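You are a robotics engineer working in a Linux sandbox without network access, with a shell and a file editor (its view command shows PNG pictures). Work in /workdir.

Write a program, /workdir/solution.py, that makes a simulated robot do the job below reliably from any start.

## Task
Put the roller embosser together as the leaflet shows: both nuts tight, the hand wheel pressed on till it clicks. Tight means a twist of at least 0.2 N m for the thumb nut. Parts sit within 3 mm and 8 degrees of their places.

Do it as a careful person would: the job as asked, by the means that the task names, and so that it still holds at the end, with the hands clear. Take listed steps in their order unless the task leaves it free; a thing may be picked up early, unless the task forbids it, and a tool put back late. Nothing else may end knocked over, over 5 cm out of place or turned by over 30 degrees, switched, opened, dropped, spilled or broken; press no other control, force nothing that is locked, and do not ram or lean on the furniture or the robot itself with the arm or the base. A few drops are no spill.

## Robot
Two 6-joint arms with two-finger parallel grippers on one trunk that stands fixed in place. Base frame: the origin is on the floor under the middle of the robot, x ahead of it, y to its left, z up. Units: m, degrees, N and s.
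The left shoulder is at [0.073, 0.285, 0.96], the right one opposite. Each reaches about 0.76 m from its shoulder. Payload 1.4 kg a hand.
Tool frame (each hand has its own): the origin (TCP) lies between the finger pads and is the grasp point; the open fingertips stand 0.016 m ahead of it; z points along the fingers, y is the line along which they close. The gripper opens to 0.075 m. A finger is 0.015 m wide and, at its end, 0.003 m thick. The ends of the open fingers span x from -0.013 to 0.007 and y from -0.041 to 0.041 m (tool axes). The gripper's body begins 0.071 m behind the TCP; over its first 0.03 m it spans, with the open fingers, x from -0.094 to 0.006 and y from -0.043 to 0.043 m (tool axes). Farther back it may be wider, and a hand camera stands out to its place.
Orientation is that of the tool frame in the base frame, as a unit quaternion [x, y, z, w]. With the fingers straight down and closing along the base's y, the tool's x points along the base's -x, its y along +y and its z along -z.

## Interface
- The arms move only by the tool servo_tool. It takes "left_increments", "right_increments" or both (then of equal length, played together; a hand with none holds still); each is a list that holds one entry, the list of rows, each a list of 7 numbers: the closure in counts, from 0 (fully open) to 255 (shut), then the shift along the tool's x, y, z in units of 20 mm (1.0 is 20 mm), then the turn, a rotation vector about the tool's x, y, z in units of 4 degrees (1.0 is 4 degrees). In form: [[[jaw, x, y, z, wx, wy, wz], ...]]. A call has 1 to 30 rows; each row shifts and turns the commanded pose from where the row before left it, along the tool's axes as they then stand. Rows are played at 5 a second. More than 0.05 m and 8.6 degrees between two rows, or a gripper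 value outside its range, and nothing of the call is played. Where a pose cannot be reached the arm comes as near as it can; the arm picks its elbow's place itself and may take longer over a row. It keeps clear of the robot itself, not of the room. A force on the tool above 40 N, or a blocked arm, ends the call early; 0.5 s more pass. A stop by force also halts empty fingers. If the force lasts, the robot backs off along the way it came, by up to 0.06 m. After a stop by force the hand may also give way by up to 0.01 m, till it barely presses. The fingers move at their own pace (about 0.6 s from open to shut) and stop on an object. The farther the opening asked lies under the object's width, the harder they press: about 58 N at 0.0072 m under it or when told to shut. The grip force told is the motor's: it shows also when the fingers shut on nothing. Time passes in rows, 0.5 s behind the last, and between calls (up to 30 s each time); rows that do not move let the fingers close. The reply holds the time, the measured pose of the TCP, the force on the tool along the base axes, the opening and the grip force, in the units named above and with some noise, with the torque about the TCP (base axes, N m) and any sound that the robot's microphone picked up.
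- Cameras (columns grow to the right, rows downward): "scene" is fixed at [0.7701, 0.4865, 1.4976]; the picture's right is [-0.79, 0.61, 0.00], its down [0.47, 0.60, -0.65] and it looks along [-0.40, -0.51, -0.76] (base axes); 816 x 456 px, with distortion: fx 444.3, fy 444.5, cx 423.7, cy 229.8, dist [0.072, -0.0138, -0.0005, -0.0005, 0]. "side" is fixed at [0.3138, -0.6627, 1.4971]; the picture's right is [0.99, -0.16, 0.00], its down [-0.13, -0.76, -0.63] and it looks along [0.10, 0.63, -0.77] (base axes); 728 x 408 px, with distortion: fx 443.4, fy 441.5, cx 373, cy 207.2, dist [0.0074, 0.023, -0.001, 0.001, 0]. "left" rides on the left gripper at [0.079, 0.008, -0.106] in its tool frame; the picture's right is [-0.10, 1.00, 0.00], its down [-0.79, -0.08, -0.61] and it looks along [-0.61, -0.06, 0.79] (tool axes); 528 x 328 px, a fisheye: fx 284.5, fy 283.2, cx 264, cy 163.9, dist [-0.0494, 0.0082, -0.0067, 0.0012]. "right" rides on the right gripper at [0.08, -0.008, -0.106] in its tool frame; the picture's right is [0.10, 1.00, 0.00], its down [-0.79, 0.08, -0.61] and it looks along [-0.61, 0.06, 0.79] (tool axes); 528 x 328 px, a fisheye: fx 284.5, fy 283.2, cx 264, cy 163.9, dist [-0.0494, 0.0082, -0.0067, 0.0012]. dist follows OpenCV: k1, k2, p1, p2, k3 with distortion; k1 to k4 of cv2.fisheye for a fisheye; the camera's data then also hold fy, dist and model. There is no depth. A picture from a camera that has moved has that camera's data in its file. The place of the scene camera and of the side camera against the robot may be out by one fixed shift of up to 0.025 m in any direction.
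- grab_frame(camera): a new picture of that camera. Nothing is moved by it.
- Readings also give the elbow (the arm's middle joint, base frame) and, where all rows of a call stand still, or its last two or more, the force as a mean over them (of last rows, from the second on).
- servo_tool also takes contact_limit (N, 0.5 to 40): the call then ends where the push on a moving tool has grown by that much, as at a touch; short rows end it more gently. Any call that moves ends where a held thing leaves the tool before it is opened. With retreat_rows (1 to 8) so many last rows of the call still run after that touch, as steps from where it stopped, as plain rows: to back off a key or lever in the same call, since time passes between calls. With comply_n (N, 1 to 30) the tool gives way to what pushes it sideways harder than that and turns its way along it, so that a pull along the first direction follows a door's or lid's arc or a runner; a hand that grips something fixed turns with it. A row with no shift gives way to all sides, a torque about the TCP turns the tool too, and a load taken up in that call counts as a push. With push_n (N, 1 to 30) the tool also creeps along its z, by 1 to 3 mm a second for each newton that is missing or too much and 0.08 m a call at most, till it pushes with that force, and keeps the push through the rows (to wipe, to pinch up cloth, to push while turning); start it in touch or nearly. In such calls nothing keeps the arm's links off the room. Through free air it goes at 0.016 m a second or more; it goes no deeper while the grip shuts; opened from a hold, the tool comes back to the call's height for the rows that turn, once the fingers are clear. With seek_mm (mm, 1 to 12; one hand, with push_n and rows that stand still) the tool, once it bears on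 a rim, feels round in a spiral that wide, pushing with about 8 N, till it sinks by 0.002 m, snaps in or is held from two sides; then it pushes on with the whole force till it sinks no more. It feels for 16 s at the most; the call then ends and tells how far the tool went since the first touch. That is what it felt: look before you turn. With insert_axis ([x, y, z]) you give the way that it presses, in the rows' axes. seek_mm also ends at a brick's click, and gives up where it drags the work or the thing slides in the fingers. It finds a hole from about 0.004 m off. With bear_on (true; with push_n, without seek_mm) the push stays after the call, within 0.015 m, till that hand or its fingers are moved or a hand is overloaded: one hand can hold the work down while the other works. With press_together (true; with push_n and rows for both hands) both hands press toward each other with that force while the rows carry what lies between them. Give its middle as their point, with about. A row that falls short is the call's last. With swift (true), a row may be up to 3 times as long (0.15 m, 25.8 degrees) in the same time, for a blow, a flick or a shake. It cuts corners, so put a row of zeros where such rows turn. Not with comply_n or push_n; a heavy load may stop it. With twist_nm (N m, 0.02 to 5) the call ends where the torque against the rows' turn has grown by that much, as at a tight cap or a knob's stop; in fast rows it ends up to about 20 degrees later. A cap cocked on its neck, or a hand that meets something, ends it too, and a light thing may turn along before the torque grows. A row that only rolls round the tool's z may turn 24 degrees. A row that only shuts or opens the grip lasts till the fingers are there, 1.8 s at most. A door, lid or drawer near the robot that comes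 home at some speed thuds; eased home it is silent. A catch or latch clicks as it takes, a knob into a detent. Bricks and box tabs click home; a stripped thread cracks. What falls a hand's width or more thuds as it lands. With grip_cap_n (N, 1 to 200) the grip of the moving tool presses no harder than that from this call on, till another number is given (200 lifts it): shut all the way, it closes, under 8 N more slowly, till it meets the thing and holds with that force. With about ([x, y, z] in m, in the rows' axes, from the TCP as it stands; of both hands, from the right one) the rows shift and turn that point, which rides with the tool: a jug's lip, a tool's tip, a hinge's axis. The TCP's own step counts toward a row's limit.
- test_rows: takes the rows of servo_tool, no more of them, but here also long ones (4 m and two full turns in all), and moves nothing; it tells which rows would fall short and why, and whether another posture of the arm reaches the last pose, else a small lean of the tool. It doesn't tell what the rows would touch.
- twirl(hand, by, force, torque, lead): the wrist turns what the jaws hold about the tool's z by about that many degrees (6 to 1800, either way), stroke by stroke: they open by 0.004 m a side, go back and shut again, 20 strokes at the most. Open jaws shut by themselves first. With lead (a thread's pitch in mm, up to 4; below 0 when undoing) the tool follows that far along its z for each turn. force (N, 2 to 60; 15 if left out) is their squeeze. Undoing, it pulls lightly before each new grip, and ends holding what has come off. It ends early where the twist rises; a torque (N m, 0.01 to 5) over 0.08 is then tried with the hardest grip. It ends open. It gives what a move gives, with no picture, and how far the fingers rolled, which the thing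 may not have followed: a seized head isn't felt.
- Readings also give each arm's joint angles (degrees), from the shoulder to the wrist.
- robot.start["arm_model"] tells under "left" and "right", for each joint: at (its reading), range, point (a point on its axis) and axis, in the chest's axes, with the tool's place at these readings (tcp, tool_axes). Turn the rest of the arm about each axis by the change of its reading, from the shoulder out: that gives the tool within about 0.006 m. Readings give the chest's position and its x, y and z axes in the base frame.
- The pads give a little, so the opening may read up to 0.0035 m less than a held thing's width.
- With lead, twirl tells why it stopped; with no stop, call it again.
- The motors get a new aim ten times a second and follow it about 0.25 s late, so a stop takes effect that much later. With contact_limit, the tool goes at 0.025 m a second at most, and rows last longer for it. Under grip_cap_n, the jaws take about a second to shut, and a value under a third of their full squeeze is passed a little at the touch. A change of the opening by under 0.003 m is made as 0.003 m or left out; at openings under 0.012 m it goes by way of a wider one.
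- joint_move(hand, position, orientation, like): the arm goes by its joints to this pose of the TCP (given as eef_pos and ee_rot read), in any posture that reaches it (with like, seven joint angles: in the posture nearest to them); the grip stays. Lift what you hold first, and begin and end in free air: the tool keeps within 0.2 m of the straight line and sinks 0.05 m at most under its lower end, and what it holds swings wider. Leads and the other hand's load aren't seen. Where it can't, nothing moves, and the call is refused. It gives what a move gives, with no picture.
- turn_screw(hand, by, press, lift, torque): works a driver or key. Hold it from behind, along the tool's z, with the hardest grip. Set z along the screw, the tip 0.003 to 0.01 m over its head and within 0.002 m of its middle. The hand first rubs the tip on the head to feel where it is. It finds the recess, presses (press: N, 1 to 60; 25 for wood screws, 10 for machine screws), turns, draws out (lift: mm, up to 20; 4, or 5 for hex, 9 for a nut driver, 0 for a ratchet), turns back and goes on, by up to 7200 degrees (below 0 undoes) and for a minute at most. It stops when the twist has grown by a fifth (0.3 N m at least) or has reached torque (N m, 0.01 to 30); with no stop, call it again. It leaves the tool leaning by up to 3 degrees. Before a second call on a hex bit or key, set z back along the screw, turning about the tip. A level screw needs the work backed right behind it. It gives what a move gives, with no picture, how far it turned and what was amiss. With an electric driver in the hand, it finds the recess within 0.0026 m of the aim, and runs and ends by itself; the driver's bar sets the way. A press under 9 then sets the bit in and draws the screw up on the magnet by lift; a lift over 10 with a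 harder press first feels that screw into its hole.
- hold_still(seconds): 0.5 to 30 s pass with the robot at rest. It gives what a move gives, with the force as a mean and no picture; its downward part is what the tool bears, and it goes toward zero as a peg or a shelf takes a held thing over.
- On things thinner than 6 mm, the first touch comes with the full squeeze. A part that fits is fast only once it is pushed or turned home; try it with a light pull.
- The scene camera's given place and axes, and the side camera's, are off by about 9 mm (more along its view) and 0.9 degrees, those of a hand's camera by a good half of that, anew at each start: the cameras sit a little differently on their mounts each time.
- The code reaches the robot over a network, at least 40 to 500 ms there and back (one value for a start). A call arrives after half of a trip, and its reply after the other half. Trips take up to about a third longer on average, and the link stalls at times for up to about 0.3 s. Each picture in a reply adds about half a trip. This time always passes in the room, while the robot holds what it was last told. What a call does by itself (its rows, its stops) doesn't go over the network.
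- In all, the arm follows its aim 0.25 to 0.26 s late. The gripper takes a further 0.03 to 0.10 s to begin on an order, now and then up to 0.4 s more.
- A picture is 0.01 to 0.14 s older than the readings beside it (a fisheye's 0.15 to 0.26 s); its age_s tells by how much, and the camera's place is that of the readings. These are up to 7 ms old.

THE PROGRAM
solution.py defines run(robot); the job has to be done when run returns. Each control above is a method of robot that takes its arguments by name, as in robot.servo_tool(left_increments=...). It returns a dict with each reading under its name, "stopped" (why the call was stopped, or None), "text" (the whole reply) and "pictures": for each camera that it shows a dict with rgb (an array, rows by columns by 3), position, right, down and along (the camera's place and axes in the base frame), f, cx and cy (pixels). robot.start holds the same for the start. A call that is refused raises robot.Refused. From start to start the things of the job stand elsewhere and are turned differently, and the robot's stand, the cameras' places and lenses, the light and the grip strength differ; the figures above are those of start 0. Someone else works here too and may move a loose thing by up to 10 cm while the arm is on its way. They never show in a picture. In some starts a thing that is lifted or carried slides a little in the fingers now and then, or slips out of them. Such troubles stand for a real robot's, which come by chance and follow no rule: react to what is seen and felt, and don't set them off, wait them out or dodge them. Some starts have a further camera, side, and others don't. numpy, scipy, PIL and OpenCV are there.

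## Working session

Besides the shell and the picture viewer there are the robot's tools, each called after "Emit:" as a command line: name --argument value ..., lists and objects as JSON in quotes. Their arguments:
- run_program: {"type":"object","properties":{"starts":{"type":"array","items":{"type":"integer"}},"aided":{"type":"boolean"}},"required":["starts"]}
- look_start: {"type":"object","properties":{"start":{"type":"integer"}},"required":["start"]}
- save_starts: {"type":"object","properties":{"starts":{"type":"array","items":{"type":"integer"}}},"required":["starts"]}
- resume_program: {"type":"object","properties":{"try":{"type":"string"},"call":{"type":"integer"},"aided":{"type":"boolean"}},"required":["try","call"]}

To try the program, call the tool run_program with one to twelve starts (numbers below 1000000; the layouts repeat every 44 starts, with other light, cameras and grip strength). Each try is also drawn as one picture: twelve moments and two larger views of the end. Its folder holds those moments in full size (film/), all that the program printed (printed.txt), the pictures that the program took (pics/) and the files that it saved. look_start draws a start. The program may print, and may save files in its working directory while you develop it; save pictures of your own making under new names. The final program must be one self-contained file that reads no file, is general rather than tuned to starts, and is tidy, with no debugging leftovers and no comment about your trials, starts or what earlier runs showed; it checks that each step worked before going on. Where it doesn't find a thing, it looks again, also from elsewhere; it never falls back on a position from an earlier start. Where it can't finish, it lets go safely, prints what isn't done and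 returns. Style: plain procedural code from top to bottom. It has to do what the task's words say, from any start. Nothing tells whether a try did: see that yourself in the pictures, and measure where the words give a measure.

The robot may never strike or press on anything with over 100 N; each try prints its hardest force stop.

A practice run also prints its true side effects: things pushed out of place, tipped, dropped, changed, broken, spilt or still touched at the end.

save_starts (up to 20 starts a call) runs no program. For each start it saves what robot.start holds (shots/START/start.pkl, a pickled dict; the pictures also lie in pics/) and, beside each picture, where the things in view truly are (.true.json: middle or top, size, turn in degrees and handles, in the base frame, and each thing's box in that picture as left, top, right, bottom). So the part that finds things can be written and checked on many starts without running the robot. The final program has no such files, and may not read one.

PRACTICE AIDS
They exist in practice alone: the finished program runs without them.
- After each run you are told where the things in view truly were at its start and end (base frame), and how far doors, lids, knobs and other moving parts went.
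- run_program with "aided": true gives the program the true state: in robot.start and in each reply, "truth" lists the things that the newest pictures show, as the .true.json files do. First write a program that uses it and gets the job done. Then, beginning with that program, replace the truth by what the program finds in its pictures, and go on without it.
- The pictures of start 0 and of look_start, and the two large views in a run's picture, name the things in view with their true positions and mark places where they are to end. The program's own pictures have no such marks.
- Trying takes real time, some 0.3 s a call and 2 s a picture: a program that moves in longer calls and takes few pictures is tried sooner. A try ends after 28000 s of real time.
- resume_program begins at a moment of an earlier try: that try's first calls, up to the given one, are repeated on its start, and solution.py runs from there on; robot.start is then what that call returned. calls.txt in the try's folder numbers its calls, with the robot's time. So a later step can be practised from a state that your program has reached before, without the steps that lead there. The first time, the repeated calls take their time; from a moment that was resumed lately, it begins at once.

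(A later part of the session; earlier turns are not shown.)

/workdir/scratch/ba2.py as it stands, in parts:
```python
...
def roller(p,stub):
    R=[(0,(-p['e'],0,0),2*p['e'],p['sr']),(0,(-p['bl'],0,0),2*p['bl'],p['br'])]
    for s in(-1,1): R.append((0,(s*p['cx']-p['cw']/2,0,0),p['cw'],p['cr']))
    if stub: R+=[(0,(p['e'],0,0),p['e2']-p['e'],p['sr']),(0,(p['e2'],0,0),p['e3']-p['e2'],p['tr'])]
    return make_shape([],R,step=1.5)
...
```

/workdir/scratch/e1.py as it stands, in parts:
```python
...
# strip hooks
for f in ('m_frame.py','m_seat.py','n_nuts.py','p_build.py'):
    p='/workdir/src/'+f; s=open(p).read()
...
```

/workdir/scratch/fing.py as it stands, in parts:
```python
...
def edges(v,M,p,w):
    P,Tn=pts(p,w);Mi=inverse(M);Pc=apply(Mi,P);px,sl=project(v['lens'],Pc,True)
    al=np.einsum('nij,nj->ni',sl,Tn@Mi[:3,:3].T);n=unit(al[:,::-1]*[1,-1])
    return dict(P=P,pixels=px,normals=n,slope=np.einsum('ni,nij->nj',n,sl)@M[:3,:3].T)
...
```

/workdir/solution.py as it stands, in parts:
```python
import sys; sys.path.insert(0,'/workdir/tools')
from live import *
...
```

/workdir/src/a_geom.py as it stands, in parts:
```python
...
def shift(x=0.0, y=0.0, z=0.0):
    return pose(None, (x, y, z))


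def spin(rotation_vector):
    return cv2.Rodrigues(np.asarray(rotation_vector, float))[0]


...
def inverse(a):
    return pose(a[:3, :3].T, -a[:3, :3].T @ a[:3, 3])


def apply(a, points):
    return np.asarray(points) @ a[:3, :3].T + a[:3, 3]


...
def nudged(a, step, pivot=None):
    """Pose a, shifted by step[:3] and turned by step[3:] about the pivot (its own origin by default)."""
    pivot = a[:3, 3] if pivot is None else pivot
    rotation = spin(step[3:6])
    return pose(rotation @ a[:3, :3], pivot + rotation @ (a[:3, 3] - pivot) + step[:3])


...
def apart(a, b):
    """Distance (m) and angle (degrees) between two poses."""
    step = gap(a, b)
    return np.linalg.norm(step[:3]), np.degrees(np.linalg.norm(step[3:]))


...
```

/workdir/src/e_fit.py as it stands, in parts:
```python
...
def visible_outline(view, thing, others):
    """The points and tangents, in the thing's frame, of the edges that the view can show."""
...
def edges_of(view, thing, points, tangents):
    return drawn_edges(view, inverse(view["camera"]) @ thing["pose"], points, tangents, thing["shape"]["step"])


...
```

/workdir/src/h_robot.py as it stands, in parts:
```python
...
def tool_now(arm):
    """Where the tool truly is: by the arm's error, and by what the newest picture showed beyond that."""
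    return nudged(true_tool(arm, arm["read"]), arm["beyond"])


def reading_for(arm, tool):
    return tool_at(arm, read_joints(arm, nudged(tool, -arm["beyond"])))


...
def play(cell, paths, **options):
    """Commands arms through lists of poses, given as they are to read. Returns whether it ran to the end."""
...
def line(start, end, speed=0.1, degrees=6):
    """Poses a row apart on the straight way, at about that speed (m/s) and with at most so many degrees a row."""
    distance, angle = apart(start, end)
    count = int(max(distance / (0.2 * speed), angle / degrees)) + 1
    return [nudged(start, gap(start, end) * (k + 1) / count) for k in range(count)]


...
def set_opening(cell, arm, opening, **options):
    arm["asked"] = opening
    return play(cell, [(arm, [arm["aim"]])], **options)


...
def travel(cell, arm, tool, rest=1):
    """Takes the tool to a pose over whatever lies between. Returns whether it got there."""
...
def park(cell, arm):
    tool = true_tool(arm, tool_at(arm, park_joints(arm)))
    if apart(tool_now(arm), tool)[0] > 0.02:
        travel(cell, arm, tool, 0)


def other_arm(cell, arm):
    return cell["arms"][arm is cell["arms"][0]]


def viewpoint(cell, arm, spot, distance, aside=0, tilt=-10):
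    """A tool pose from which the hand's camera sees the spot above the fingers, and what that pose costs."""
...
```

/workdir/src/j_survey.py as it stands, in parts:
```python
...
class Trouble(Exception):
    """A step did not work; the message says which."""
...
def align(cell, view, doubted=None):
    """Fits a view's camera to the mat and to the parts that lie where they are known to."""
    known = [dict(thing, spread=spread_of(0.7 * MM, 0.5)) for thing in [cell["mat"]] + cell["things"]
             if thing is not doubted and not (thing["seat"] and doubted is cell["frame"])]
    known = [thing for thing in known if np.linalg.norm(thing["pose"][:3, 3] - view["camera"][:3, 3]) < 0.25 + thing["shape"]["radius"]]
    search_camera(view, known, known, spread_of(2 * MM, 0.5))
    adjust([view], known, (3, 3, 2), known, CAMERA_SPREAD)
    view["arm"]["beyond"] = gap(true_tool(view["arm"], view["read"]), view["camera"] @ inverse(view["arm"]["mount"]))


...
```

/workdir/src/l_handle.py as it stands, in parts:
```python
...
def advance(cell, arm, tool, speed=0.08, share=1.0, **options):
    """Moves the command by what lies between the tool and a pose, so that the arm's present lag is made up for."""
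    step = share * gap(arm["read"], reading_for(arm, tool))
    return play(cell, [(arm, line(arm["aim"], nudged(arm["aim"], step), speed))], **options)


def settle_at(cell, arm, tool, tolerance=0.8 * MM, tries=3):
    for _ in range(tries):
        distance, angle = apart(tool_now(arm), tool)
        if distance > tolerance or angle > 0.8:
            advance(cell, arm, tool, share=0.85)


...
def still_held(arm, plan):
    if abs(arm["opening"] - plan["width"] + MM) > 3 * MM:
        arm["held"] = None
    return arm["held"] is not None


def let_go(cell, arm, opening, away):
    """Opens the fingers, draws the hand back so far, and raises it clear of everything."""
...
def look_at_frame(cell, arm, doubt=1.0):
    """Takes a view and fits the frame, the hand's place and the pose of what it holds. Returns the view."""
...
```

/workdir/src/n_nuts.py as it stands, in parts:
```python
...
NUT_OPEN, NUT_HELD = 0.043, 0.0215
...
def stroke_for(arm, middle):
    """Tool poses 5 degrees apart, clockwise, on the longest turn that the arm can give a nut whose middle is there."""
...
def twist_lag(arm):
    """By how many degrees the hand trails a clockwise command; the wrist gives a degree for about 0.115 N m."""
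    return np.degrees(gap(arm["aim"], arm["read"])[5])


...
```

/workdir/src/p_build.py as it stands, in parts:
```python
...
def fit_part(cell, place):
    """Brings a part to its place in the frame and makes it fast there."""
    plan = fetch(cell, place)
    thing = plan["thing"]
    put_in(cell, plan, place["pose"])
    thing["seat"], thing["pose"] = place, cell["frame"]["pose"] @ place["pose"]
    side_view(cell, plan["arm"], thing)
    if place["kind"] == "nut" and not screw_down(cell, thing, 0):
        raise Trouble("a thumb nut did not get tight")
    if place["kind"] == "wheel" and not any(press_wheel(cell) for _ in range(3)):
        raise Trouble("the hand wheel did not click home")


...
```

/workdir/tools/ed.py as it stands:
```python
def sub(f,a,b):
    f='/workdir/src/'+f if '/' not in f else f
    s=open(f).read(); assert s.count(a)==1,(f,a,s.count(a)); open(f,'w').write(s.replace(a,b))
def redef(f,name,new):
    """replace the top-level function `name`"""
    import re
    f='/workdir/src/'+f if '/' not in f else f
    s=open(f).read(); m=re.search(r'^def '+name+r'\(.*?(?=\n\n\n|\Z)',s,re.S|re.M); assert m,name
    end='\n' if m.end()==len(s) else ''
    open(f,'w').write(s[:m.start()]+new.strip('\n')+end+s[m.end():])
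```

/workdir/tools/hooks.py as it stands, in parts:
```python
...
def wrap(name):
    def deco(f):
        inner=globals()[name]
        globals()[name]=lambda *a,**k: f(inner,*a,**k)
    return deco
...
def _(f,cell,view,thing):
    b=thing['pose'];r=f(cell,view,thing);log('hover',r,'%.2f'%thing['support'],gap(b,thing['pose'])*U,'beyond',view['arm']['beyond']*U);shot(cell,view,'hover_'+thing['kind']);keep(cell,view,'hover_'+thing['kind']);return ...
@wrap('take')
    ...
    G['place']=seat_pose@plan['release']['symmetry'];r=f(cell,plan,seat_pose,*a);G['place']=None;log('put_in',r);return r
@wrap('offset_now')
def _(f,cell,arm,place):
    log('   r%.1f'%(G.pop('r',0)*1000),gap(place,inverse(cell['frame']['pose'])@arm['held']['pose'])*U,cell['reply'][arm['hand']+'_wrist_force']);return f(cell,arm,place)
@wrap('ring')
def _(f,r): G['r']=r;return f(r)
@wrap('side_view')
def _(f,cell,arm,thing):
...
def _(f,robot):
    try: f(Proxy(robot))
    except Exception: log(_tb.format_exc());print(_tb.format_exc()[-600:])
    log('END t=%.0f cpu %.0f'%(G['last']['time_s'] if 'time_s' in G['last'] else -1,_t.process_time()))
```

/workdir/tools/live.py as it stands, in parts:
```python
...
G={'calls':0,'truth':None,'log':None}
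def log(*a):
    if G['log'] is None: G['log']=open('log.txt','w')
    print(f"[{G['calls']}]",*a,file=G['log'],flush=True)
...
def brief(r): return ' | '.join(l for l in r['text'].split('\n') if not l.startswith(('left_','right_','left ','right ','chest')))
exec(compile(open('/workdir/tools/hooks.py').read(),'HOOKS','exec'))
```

```bash
cd /workdir; cat > src/m_seat.py <<'EOF'


# ---------------------------------------------------------------- putting parts into the frame

# How far a nut slides onto its stud before the thread takes it.
NUT_LEAD_IN = 4 * MM


def guide_axes(kind):
    """Two directions across the way on which a part goes in, and the direction that it comes from, in the frame's axes."""
    return np.transpose([Y, Z, X]) if kind == "wheel" else np.eye(3)


def tool_for(cell, arm, place, rise, aside=(0, 0)):
    """The tool pose that has the held part so far off a place given in the frame's own axes."""
    return cell["frame"]["pose"] @ shift(*guide_axes(arm["held"]["kind"]) @ np.r_[aside, rise]) @ place @ inverse(arm["in hand"])


def offset_now(cell, arm, place):
    """From a place in the frame to the held part, along its guide axes."""
    return (apply(inverse(cell["frame"]["pose"]), arm["held"]["pose"][:3, 3]) - place[:3, 3]) @ guide_axes(arm["held"]["kind"])


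def steer(cell, arm, place, shifts, speed=0.04):
    """Takes the command through these shifts along the held part's guide axes. Returns the part's offset after that."""
    axes = cell["frame"]["pose"][:3, :3] @ guide_axes(arm["held"]["kind"])
    aims = [arm["aim"]] + [shift(*axes @ one) @ arm["aim"] for one in shifts]
    if not play(cell, [(arm, [step for a, b in zip(aims, aims[1:]) for step in line(a, b, speed)])]):
        raise Trouble("the arm was stopped at the frame")
    return offset_now(cell, arm, place)


def ring(radius):
    """Shifts that go once round and back to the middle."""
    return [radius * spin(angle * Z) @ X for angle in np.arange(7) * np.pi / 3] + [np.zeros(3)]


def enter(cell, arm, place, entry, aside):
    """Lowers the held part in small steps, keeping it in line, and feels round where it rests. Returns the rise that it gets to."""
    offsets = [offset_now(cell, arm, place)]
    while offsets[-1][2] > entry - 2 * MM and len(offsets) < 14:
        offsets.append(steer(cell, arm, place, [np.r_[0.6 * (aside - offsets[-1][:2]), -3.5 * MM]]))
        span = 2 if offsets[-1][2] < entry + 4 * MM else 4
        if len(offsets) > span and offsets[-1 - span][2] - offsets[-1][2] < 2 * MM:
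            break
    for radius in (4 * MM, 6 * MM):
        if offsets[-1][2] > entry - 2 * MM:
            offsets.append(steer(cell, arm, place, ring(radius)))
    return offsets[-1][2]


def slide_down(cell, arm, place, goal, lean=0.0):
    """Slides the guided part down to a rise, leaning so far along the first guide axis. Returns the rise that it gets to."""
    level = rise = offset_now(cell, arm, place)[2]
    lowest, stalls = goal - (4 if goal > 1.5 * MM else 6) * MM, 0
    while rise > goal + 1.5 * MM and stalls < (2 if rise < goal + 8 * MM else 4):
        step, before = np.array([lean, 0, max(level - 18 * MM, rise - 20 * MM, lowest) - level]), rise
        level, lean = level + step[2], 0.0
        rise = steer(cell, arm, place, [step + aside for aside in ring(stalls * 2.5 * MM)] if stalls else [step], 0.045)[2]
        stalls += before - rise < 1.5 * MM or level <= lowest
    return rise


def slip_past_collar(cell, arm, place, goal):
    """Seats a bearing over a roller. It may land on the collar: then it drags the roller inward and comes down again."""
    outward = np.sign(place[0, 3]) * X
    rise = slide_down(cell, arm, place, goal, 3 * MM * outward[0])
    for attempt in range(3):
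        if rise > goal + 3.5 * MM or rise > 3.3 * MM and attempt == 0:
            dragging = [-4 * Z, -4 * Z - 13 * outward, 13 * Z - 4 * outward, 13 * Z + 2 * outward, np.zeros(3)]
            rise = steer(cell, arm, place, np.array(dragging) * MM)[2]
    return rise


def entry_rise(kind, place):
    """The rise over its place at which a part comes level with the top of the posts or pins, or with the end of the stub."""
    if kind == "wheel":
        return 14 * MM
    top = {"bridge": STUD_TOP, "nut": STUD_TOP, "feed": FEED_PIN_TOP}.get(kind, POST_TOP) * MM
    return top - (place[2, 3] - COLLAR if kind in ROLLERS else apply(place, SHAPES[kind]["corners"])[:, 2].min())


def line_up(cell, arm, place, rise):
    """Brings the held part to rest over its place, looking again after each long correction."""
    for _ in range(3):
        look_at_frame(cell, arm)
        distance, angle = apart(tool_now(arm), tool_for(cell, arm, place, rise))
        settle_at(cell, arm, tool_for(cell, arm, place, rise), 1.2 * MM, 2)
        if distance < 0.015 and angle < 3:
            break


def find_way_in(cell, plan, place, entry):
    """Tries the held part at its place and at spots round it, till it is guided. Returns whether it is."""
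    arm, rim = plan["arm"], entry
    for attempt in range(16):
        aside = 1.1 * MM * np.sqrt(attempt % 8) * spin(2.4 * attempt * Z)[:2, 0]
        if attempt:
            advance(cell, arm, tool_for(cell, arm, place, rim + 13 * MM, aside), 0.05)
        if not still_held(arm, plan):
            return False
        if attempt % 4 < 2:
            line_up(cell, arm, place, rim + 7 * MM)
        rise = enter(cell, arm, place, rim, aside)
        if rise < rim - 2 * MM:
            return True
        rim = max(rim, min(rise, entry + 3 * MM))
    advance(cell, arm, tool_for(cell, arm, place, rim + 20 * MM), 0.05)
    return False


def put_in(cell, plan, seat_pose):
    """Puts the held part into its place and lets it go. Returns whether it did."""
    arm, kind = plan["arm"], plan["thing"]["kind"]
    place, goal = seat_pose @ plan["release"]["symmetry"], plan["release"]["rise"]
    entry = entry_rise(kind, place)
    travel(cell, arm, tool_for(cell, arm, place, entry + 15 * MM))
    if kind in ROLLERS and still_held(arm, plan):
        line_up(cell, arm, place, entry + 5 * MM)
        entry = COLLAR - 2 * MM
        advance(cell, arm, tool_for(cell, arm, place, entry + 14 * MM), 0.05)
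    if not find_way_in(cell, plan, place, entry):
        return False
    if kind == "double" or kind == "half" and place[2, 3] > 0.05:
        slip_past_collar(cell, arm, place, goal)
    else:
        slide_down(cell, arm, place, {"nut": entry - NUT_LEAD_IN, "wheel": 2 * MM}.get(kind, goal))
    let_go(cell, arm, plan["release"]["opening"], 0.02 * Z)
    return True


def side_view(cell, arm, thing):
    """A slanting view of a part in the frame, from the side that shows most of its edges."""
    choices = []
    for aside in (-60, -30, 0, 30, 60):
        tool, cost = viewpoint(cell, arm, thing["pose"][:3, 3], 0.17 + thing["shape"]["radius"], aside, 15)
        view = dict(cell["blank view"], arm=arm, camera=tool @ arm["mount"], opening=arm["opening"])
        shown = edges_of(view, thing, *visible_outline(view, thing, cell["things"]))["length"].sum()
        choices.append((np.log(shown + 1) - 0.01 * cost - 0.002 * apart(tool_now(arm), tool)[1], tool))
    travel(cell, arm, max(choices, key=lambda choice: choice[0])[1])
    return look_at_frame(cell, arm)
EOF
cat > scratch/e3.py <<'EOF'
import sys,re; sys.path.insert(0,'/workdir/tools')
from ed import *
redef('n_nuts.py','tighten','''
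def tighten(cell, arm):
    """Turns the nut on with the hardest grip till it takes about 0.35 N m. Returns whether it did."""
    set_opening(cell, arm, 0.0)
    for _ in range(10):
        aim = nudged(arm["aim"], np.r_[np.zeros(5), np.radians(twist_lag(arm) - 7)], apply(arm["aim"], 0.012 * Z))
        if not play(cell, [(arm, [aim] * 2)]) or arm["opening"] < 0.018 or twist_lag(arm) < 1.2:
            return False
        if twist_lag(arm) > 3.6:
            return True
    return False
''')
redef('n_nuts.py','screw_down','''
def screw_down(cell, nut):
    """Runs a nut down its stud, quickly for the first five turns, and tightens it. Returns whether it is tight."""
    middle = (cell["frame"]["pose"] @ nut["seat"]["pose"])[:3, 3]
    arm, tools = max(((arm, stroke_for(arm, middle)) for arm in cell["arms"]),
                     key=lambda choice: len(choice[1]) - 20 * np.linalg.norm(middle - choice[0]["shoulder"]))
    if len(tools) < 9:
        raise Trouble("a thumb nut is out of reach")
    park(cell, other_arm(cell, arm))
    arm["asked"] = NUT_OPEN
    travel(cell, arm, shift(z=0.018) @ tools[0])
    look_at_frame(cell, arm)
    tools = [shift(*((cell["frame"]["pose"] @ nut["seat"]["pose"])[:3, 3] - middle)) @ tool for tool in tools]
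    stroke, tight = [reading_for(arm, tool) for tool in tools], False
    play(cell, [(arm, line(arm["aim"], stroke[0], 0.05))])
    while nut["turned"] < 9 * 360 and not tight:
        nut["turned"] += 5 * (len(stroke) - 1)
        arm["asked"] = NUT_HELD
        free = play(cell, [(arm, [arm["aim"]] + stroke[::-4 if nut["turned"] < 5.6 * 360 else -2][::-1])], swift=True, twist_nm=0.15)
        if arm["opening"] < 0.018:
            break
        if free:
            strain = gap(arm["aim"], arm["read"])[:2]
            stroke = [shift(*0.5 * strain * k / len(stroke)) @ reading for k, reading in enumerate(stroke)]
        if not free or twist_lag(arm) > 2:
            tight = tighten(cell, arm)
        if not tight:
            arm["asked"] = NUT_OPEN
            here = np.argmin([apart(arm["aim"], reading)[1] for reading in stroke])
            play(cell, [(arm, [arm["aim"]] * 2 + stroke[:here + 1:4][::-1])], swift=True)
    let_go(cell, arm, NUT_OPEN, 0.02 * Z)
    return tight
''')
sub('p_build.py','''    if place["kind"] == "nut" and not screw_down(cell, thing, 0):''','''    thing["turned"] = 0
    if place["kind"] == "nut" and not screw_down(cell, thing):''')
sub('p_build.py','''    put_in(cell, plan, place["pose"])
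''','''    if not put_in(cell, plan, place["pose"]):
        raise Trouble("the " + place["name"] + " did not go in")
''')
sub('j_survey.py','''    view["arm"]["beyond"] = gap(''','''    view["match"] = sum(thing["seen"] * thing["support"] for thing in known) / sum(thing["seen"] for thing in known)
    view["arm"]["beyond"] = gap(''')
h='/workdir/tools/hooks.py'
sub(h,"'beyond',view['arm']['beyond']*U)","'match %.2f'%view['match'],'beyond',view['arm']['beyond']*U)")
sub(h,'''@wrap('offset_now')
def _(f,cell,arm,place):
    log('   r%.1f'%(G.pop('r',0)*1000),gap(place,inverse(cell['frame']['pose'])@arm['held']['pose'])*U,cell['reply'][arm['hand']+'_wrist_force']);return f(cell,arm,place)
@wrap('ring')
def _(f,r): G['r']=r;return f(r)
''','''@wrap('steer')
def _(f,cell,arm,place,shifts,*a):
    r=f(cell,arm,place,shifts,*a);log('   r%d %5.1f'%(len(shifts),shifts[-1][2]*1000),gap(place,inverse(cell['frame']['pose'])@arm['held']['pose'])*U,cell['reply'][arm['hand']+'_wrist_force']);return r
for _n in ('enter','slide_down','slip_past_collar'):
    def _w(f,*a,_n=_n):
        r=f(*a);log(' ',_n,'%.1f -> %.1f'%(a[3]*1000,r*1000));return r
    wrap(_n)(_w)
''')
sub(h,"log(_tb.format_exc());print(_tb.format_exc()[-600:])","t=[l for l in _tb.format_exc().split('\\n') if 'SRC' in l or l[:1]!=' '];log('\\n'.join(t));print('\\n'.join(t[-4:]))")
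EOF
python3 scratch/e3.py; printf "import sys; sys.path.insert(0,'/workdir/tools')\nfrom live import *\n" > solution.py; python3 -c "import solution"
```

```text
(no output)
```

Emit:
run_program --starts '[2,5,7,8]' --aided true

```text
start 2: the program ran to its end; ended at 664 s after 392 calls; force stops 0; side effects: none; picture: runs/029_start2/film.png
truly, at the start (base frame, m): embosser frame middle [0.443, -0.007, 0.805], turned -23.0 degrees; half bearing middle [0.467, -0.367, 0.756], turned 104.0 degrees; double bearing middle [0.344, -0.136, 0.764], turned -26.0 degrees; half bearing middle [0.353, -0.334, 0.756], turned -91.0 degrees; spring pad middle [0.411, -0.235, 0.755], turned -180.0 degrees; half bearing middle [0.398, -0.285, 0.756], turned -32.0 degrees; double bearing middle [0.326, -0.408, 0.755], turned -116.0 degrees; half bearing middle [0.421, -0.173, 0.756], turned -91.0 degrees; spring pad middle [0.386, -0.377, 0.753], turned -15.0 degrees; rubber roller middle [0.376, 0.249, 0.764], turned -1.0 degrees; flower roller middle [0.452, 0.257, 0.764], turned 179.0 degrees; top bridge middle [0.579, 0.272, 0.76], turned 73.0 degrees; feed plate middle [0.564, -0.265, 0.762], turned -91.0 degrees; thumb nut middle [0.523, -0.372, 0.754], turned 168.0 degrees; thumb nut middle [0.576, -0.367, 0.754], turned -149.0 degrees; hand wheel middle [0.491, -0.184, 0.773], turned 179.0 degrees
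truly, at the end (base frame, m): embosser frame middle [0.432, 0.007, 0.805], turned 120.0 degrees; half bearing middle [0.458, -0.071, 0.78], turned 120.0 degrees; double bearing middle [0.377, 0.068, 0.802], turned -60.0 degrees; half bearing middle [0.377, 0.068, 0.824], turned -60.0 degrees; spring pad middle [0.458, -0.07, 0.837], turned 120.0 degrees; half bearing middle [0.377, 0.067, 0.78], turned -59.0 degrees; double bearing middle [0.458, -0.071, 0.802], turned -60.0 degrees; half bearing middle [0.458, -0.07, 0.824], turned -60.0 degrees; spring pad middle [0.377, 0.068, 0.837], turned 120.0 degrees; rubber roller middle [0.413, 0.006, 0.786], turned -150.0 degrees; flower roller middle [0.418, -0.002, 0.817], turned -150.0 degrees; top bridge middle [0.417, -0.003, 0.847], turned -60.0 degrees; feed plate middle [0.564, -0.265, 0.762], turned -91.0 degrees; thumb nut middle [0.476, -0.06, 0.859], turned -85.0 degrees; thumb nut middle [0.576, -0.367, 0.754], turned -149.0 degrees; hand wheel middle [0.49, -0.184, 0.773], turned 179.0 degrees
Stopped: a thumb nut did not get tight
Not done: thumb nut, thumb nut, feed plate, hand wheel

start 5: the program ran to its end; ended at 1015 s after 639 calls; force stops 0; side effects: none; picture: runs/029_start5/film.png
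truly, at the start (base frame, m): embosser frame middle [0.495, 0.091, 0.805], turned -90.0 degrees; half bearing middle [0.347, -0.314, 0.747], turned 43.0 degrees; double bearing middle [0.342, 0.194, 0.764], turned -164.0 degrees; half bearing middle [0.34, -0.242, 0.756], turned -90.0 degrees; spring pad middle [0.421, -0.191, 0.755], turned 180.0 degrees; half bearing middle [0.313, -0.173, 0.756], turned -32.0 degrees; double bearing middle [0.423, -0.305, 0.755], turned -114.0 degrees; half bearing middle [0.406, -0.08, 0.756], turned -90.0 degrees; spring pad middle [0.42, -0.142, 0.755], turned -103.0 degrees; rubber roller middle [0.354, 0.34, 0.764], turned 0.0 degrees; flower roller middle [0.431, 0.35, 0.764], turned -180.0 degrees; top bridge middle [0.562, 0.365, 0.752], turned -173.0 degrees; feed plate middle [0.55, -0.17, 0.762], turned -90.0 degrees; thumb nut middle [0.489, -0.236, 0.754], turned 2.0 degrees; thumb nut middle [0.583, -0.314, 0.745], turned 29.0 degrees; hand wheel middle [0.476, -0.09, 0.773], turned -180.0 degrees
truly, at the end (base frame, m): embosser frame middle [0.377, 0.077, 0.805], turned 124.0 degrees; half bearing middle [0.318, 0.134, 0.78], turned 124.0 degrees; double bearing middle [0.408, 0.001, 0.802], turned -56.0 degrees; half bearing middle [0.407, 0.001, 0.824], turned -56.0 degrees; spring pad middle [0.317, 0.133, 0.837], turned 124.0 degrees; half bearing middle [0.408, 0.001, 0.78], turned -56.0 degrees; double bearing middle [0.318, 0.134, 0.802], turned -56.0 degrees; half bearing middle [0.317, 0.134, 0.824], turned -57.0 degrees; spring pad middle [0.407, 0.001, 0.837], turned -56.0 degrees; rubber roller middle [0.358, 0.074, 0.786], turned -146.0 degrees; flower roller middle [0.362, 0.067, 0.817],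 turned 34.0 degrees; top bridge middle [0.363, 0.067, 0.847], turned 124.0 degrees; feed plate middle [0.405, 0.096, 0.802], turned -55.0 degrees; thumb nut middle [0.424, 0.013, 0.855], turned 81.0 degrees; thumb nut middle [0.3, 0.122, 0.855], turned 86.0 degrees; hand wheel middle [0.011, 0.169, 0.07], turned -25.0 degrees
Stopped: the hand wheel did not click home
Not done: hand wheel

start 7: the program ran to its end; ended at 931 s after 544 calls; force stops 0; side effects: none; picture: runs/029_start7/film.png
truly, at the start (base frame, m): embosser frame middle [0.394, 0.01, 0.805], turned -6.0 degrees; half bearing middle [0.395, -0.192, 0.756], turned -138.0 degrees; double bearing middle [0.531, 0.011, 0.764], turned -174.0 degrees; half bearing middle [0.337, -0.284, 0.756], turned -91.0 degrees; spring pad middle [0.45, -0.341, 0.75], turned -166.0 degrees; half bearing middle [0.367, -0.365, 0.747], turned -27.0 degrees; double bearing middle [0.382, -0.272, 0.764], turned -91.0 degrees; half bearing middle [0.406, -0.124, 0.756], turned -91.0 degrees; spring pad middle [0.538, -0.319, 0.755], turned -138.0 degrees; rubber roller middle [0.364, 0.298, 0.764], turned -1.0 degrees; flower roller middle [0.44, 0.306, 0.764], turned 179.0 degrees; top bridge middle [0.537, 0.378, 0.76], turned 111.0 degrees; feed plate middle [0.548, -0.217, 0.762], turned -91.0 degrees; thumb nut middle [0.483, -0.241, 0.754], turned -31.0 degrees; thumb nut middle [0.316, -0.231, 0.754], turned 33.0 degrees; hand wheel middle [0.476, -0.135, 0.773], turned 179.0 degrees
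truly, at the end (base frame, m): embosser frame middle [0.383, 0.051, 0.805], turned 121.0 degrees; half bearing middle [0.409, -0.027, 0.78], turned -59.0 degrees; double bearing middle [0.327, 0.111, 0.802], turned -59.0 degrees; half bearing middle [0.41, -0.027, 0.824], turned -59.0 degrees; spring pad middle [0.409, -0.027, 0.837], turned -59.0 degrees; half bearing middle [0.327, 0.111, 0.78], turned -59.0 degrees; double bearing middle [0.409, -0.026, 0.802], turned -59.0 degrees; half bearing middle [0.327, 0.111, 0.824], turned -59.0 degrees; spring pad middle [0.327, 0.111, 0.837], turned -60.0 degrees; rubber roller middle [0.364, 0.05, 0.786], turned -149.0 degrees; flower roller middle [0.368, 0.042, 0.817], turned -149.0 degrees; top bridge middle [0.368, 0.042, 0.847], turned 121.0 degrees; feed plate middle [0.413, 0.068, 0.807], turned -58.0 degrees; thumb nut middle [0.309, 0.1, 0.855], turned -3.0 degrees; thumb nut middle [0.427, -0.016, 0.855], turned -59.0 degrees; hand wheel middle [0.315, 0.133, 0.786], turned -149.0 degrees
Stopped: the hand wheel did not click home
Not done: hand wheel

start 8: the program ran to its end; ended at 744 s after 504 calls; force stops 0; side effects: none; picture: runs/029_start8/film.png
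truly, at the start (base frame, m): embosser frame middle [0.434, -0.051, 0.805], turned 36.0 degrees; half bearing middle [0.355, -0.282, 0.756], turned 89.0 degrees; double bearing middle [0.282, -0.266, 0.759], turned -83.0 degrees; half bearing middle [0.34, -0.392, 0.756], turned -90.0 degrees; spring pad middle [0.427, -0.449, 0.746], turned -81.0 degrees; half bearing middle [0.441, -0.277, 0.756], turned 78.0 degrees; double bearing middle [0.468, -0.331, 0.764], turned 93.0 degrees; half bearing middle [0.406, -0.23, 0.756], turned -90.0 degrees; spring pad middle [0.558, -0.429, 0.755], turned -168.0 degrees; rubber roller middle [0.354, 0.19, 0.764], turned 0.0 degrees; flower roller middle [0.431, 0.2, 0.764], turned -180.0 degrees; top bridge middle [0.545, 0.275, 0.76], turned 78.0 degrees; feed plate middle [0.55, -0.32, 0.762], turned -90.0 degrees; thumb nut middle [0.423, -0.316, 0.754], turned -179.0 degrees; thumb nut middle [0.513, -0.42, 0.754], turned 62.0 degrees; hand wheel middle [0.476, -0.24, 0.773], turned -180.0 degrees
truly, at the end (base frame, m): embosser frame middle [0.377, -0.062, 0.805], turned 122.0 degrees; half bearing middle [0.405, -0.139, 0.78], turned 122.0 degrees; double bearing middle [0.319, -0.003, 0.802], turned -58.0 degrees; half bearing middle [0.319, -0.004, 0.824], turned -58.0 degrees; spring pad middle [0.32, -0.004, 0.837], turned -58.0 degrees; half bearing middle [0.319, -0.003, 0.78], turned 122.0 degrees; double bearing middle [0.405, -0.14, 0.802], turned 122.0 degrees; half bearing middle [0.405, -0.14, 0.824], turned -58.0 degrees; spring pad middle [0.405, -0.14, 0.837], turned -58.0 degrees; rubber roller middle [0.358, -0.064, 0.786], turned -148.0 degrees; flower roller middle [0.362, -0.072, 0.817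], turned 32.0 degrees; top bridge middle [0.362, -0.072, 0.847], turned -58.0 degrees; feed plate middle [0.406, -0.043, 0.802], turned -58.0 degrees; thumb nut middle [0.302, -0.015, 0.86], turned -18.0 degrees; thumb nut middle [0.422, -0.128, 0.855], turned 66.0 degrees; hand wheel middle [0.306, 0.017, 0.786], turned 32.0 degrees
Stopped: the hand wheel did not click home
Not done: hand wheel
```

```bash
cd /workdir; ls; wc -l src/*.py; ls runs | tail -20
```

```text
pics
runs
scratch
shots
solution.py
src
start0
tools
   189 src/a_geom.py
   102 src/b_track.py
    93 src/c_arm.py
   102 src/d_parts.py
   188 src/e_fit.py
    93 src/f_find.py
   260 src/g_detect.py
   182 src/h_robot.py
   160 src/j_survey.py
   305 src/k_plan.py
   168 src/l_handle.py
   148 src/m_frame.py
   141 src/m_seat.py
    75 src/n_nuts.py
    35 src/o_wheel.py
    54 src/p_build.py
  2295 total
016_start32
017_start32
018_start32
019_start32
020_start32
021_start32
022_start32
023_start32
024_start32
025_start32
026_start32
027_start2
027_start5
027_start7
027_start8
028_start7
029_start2
029_start5
029_start7
029_start8
```

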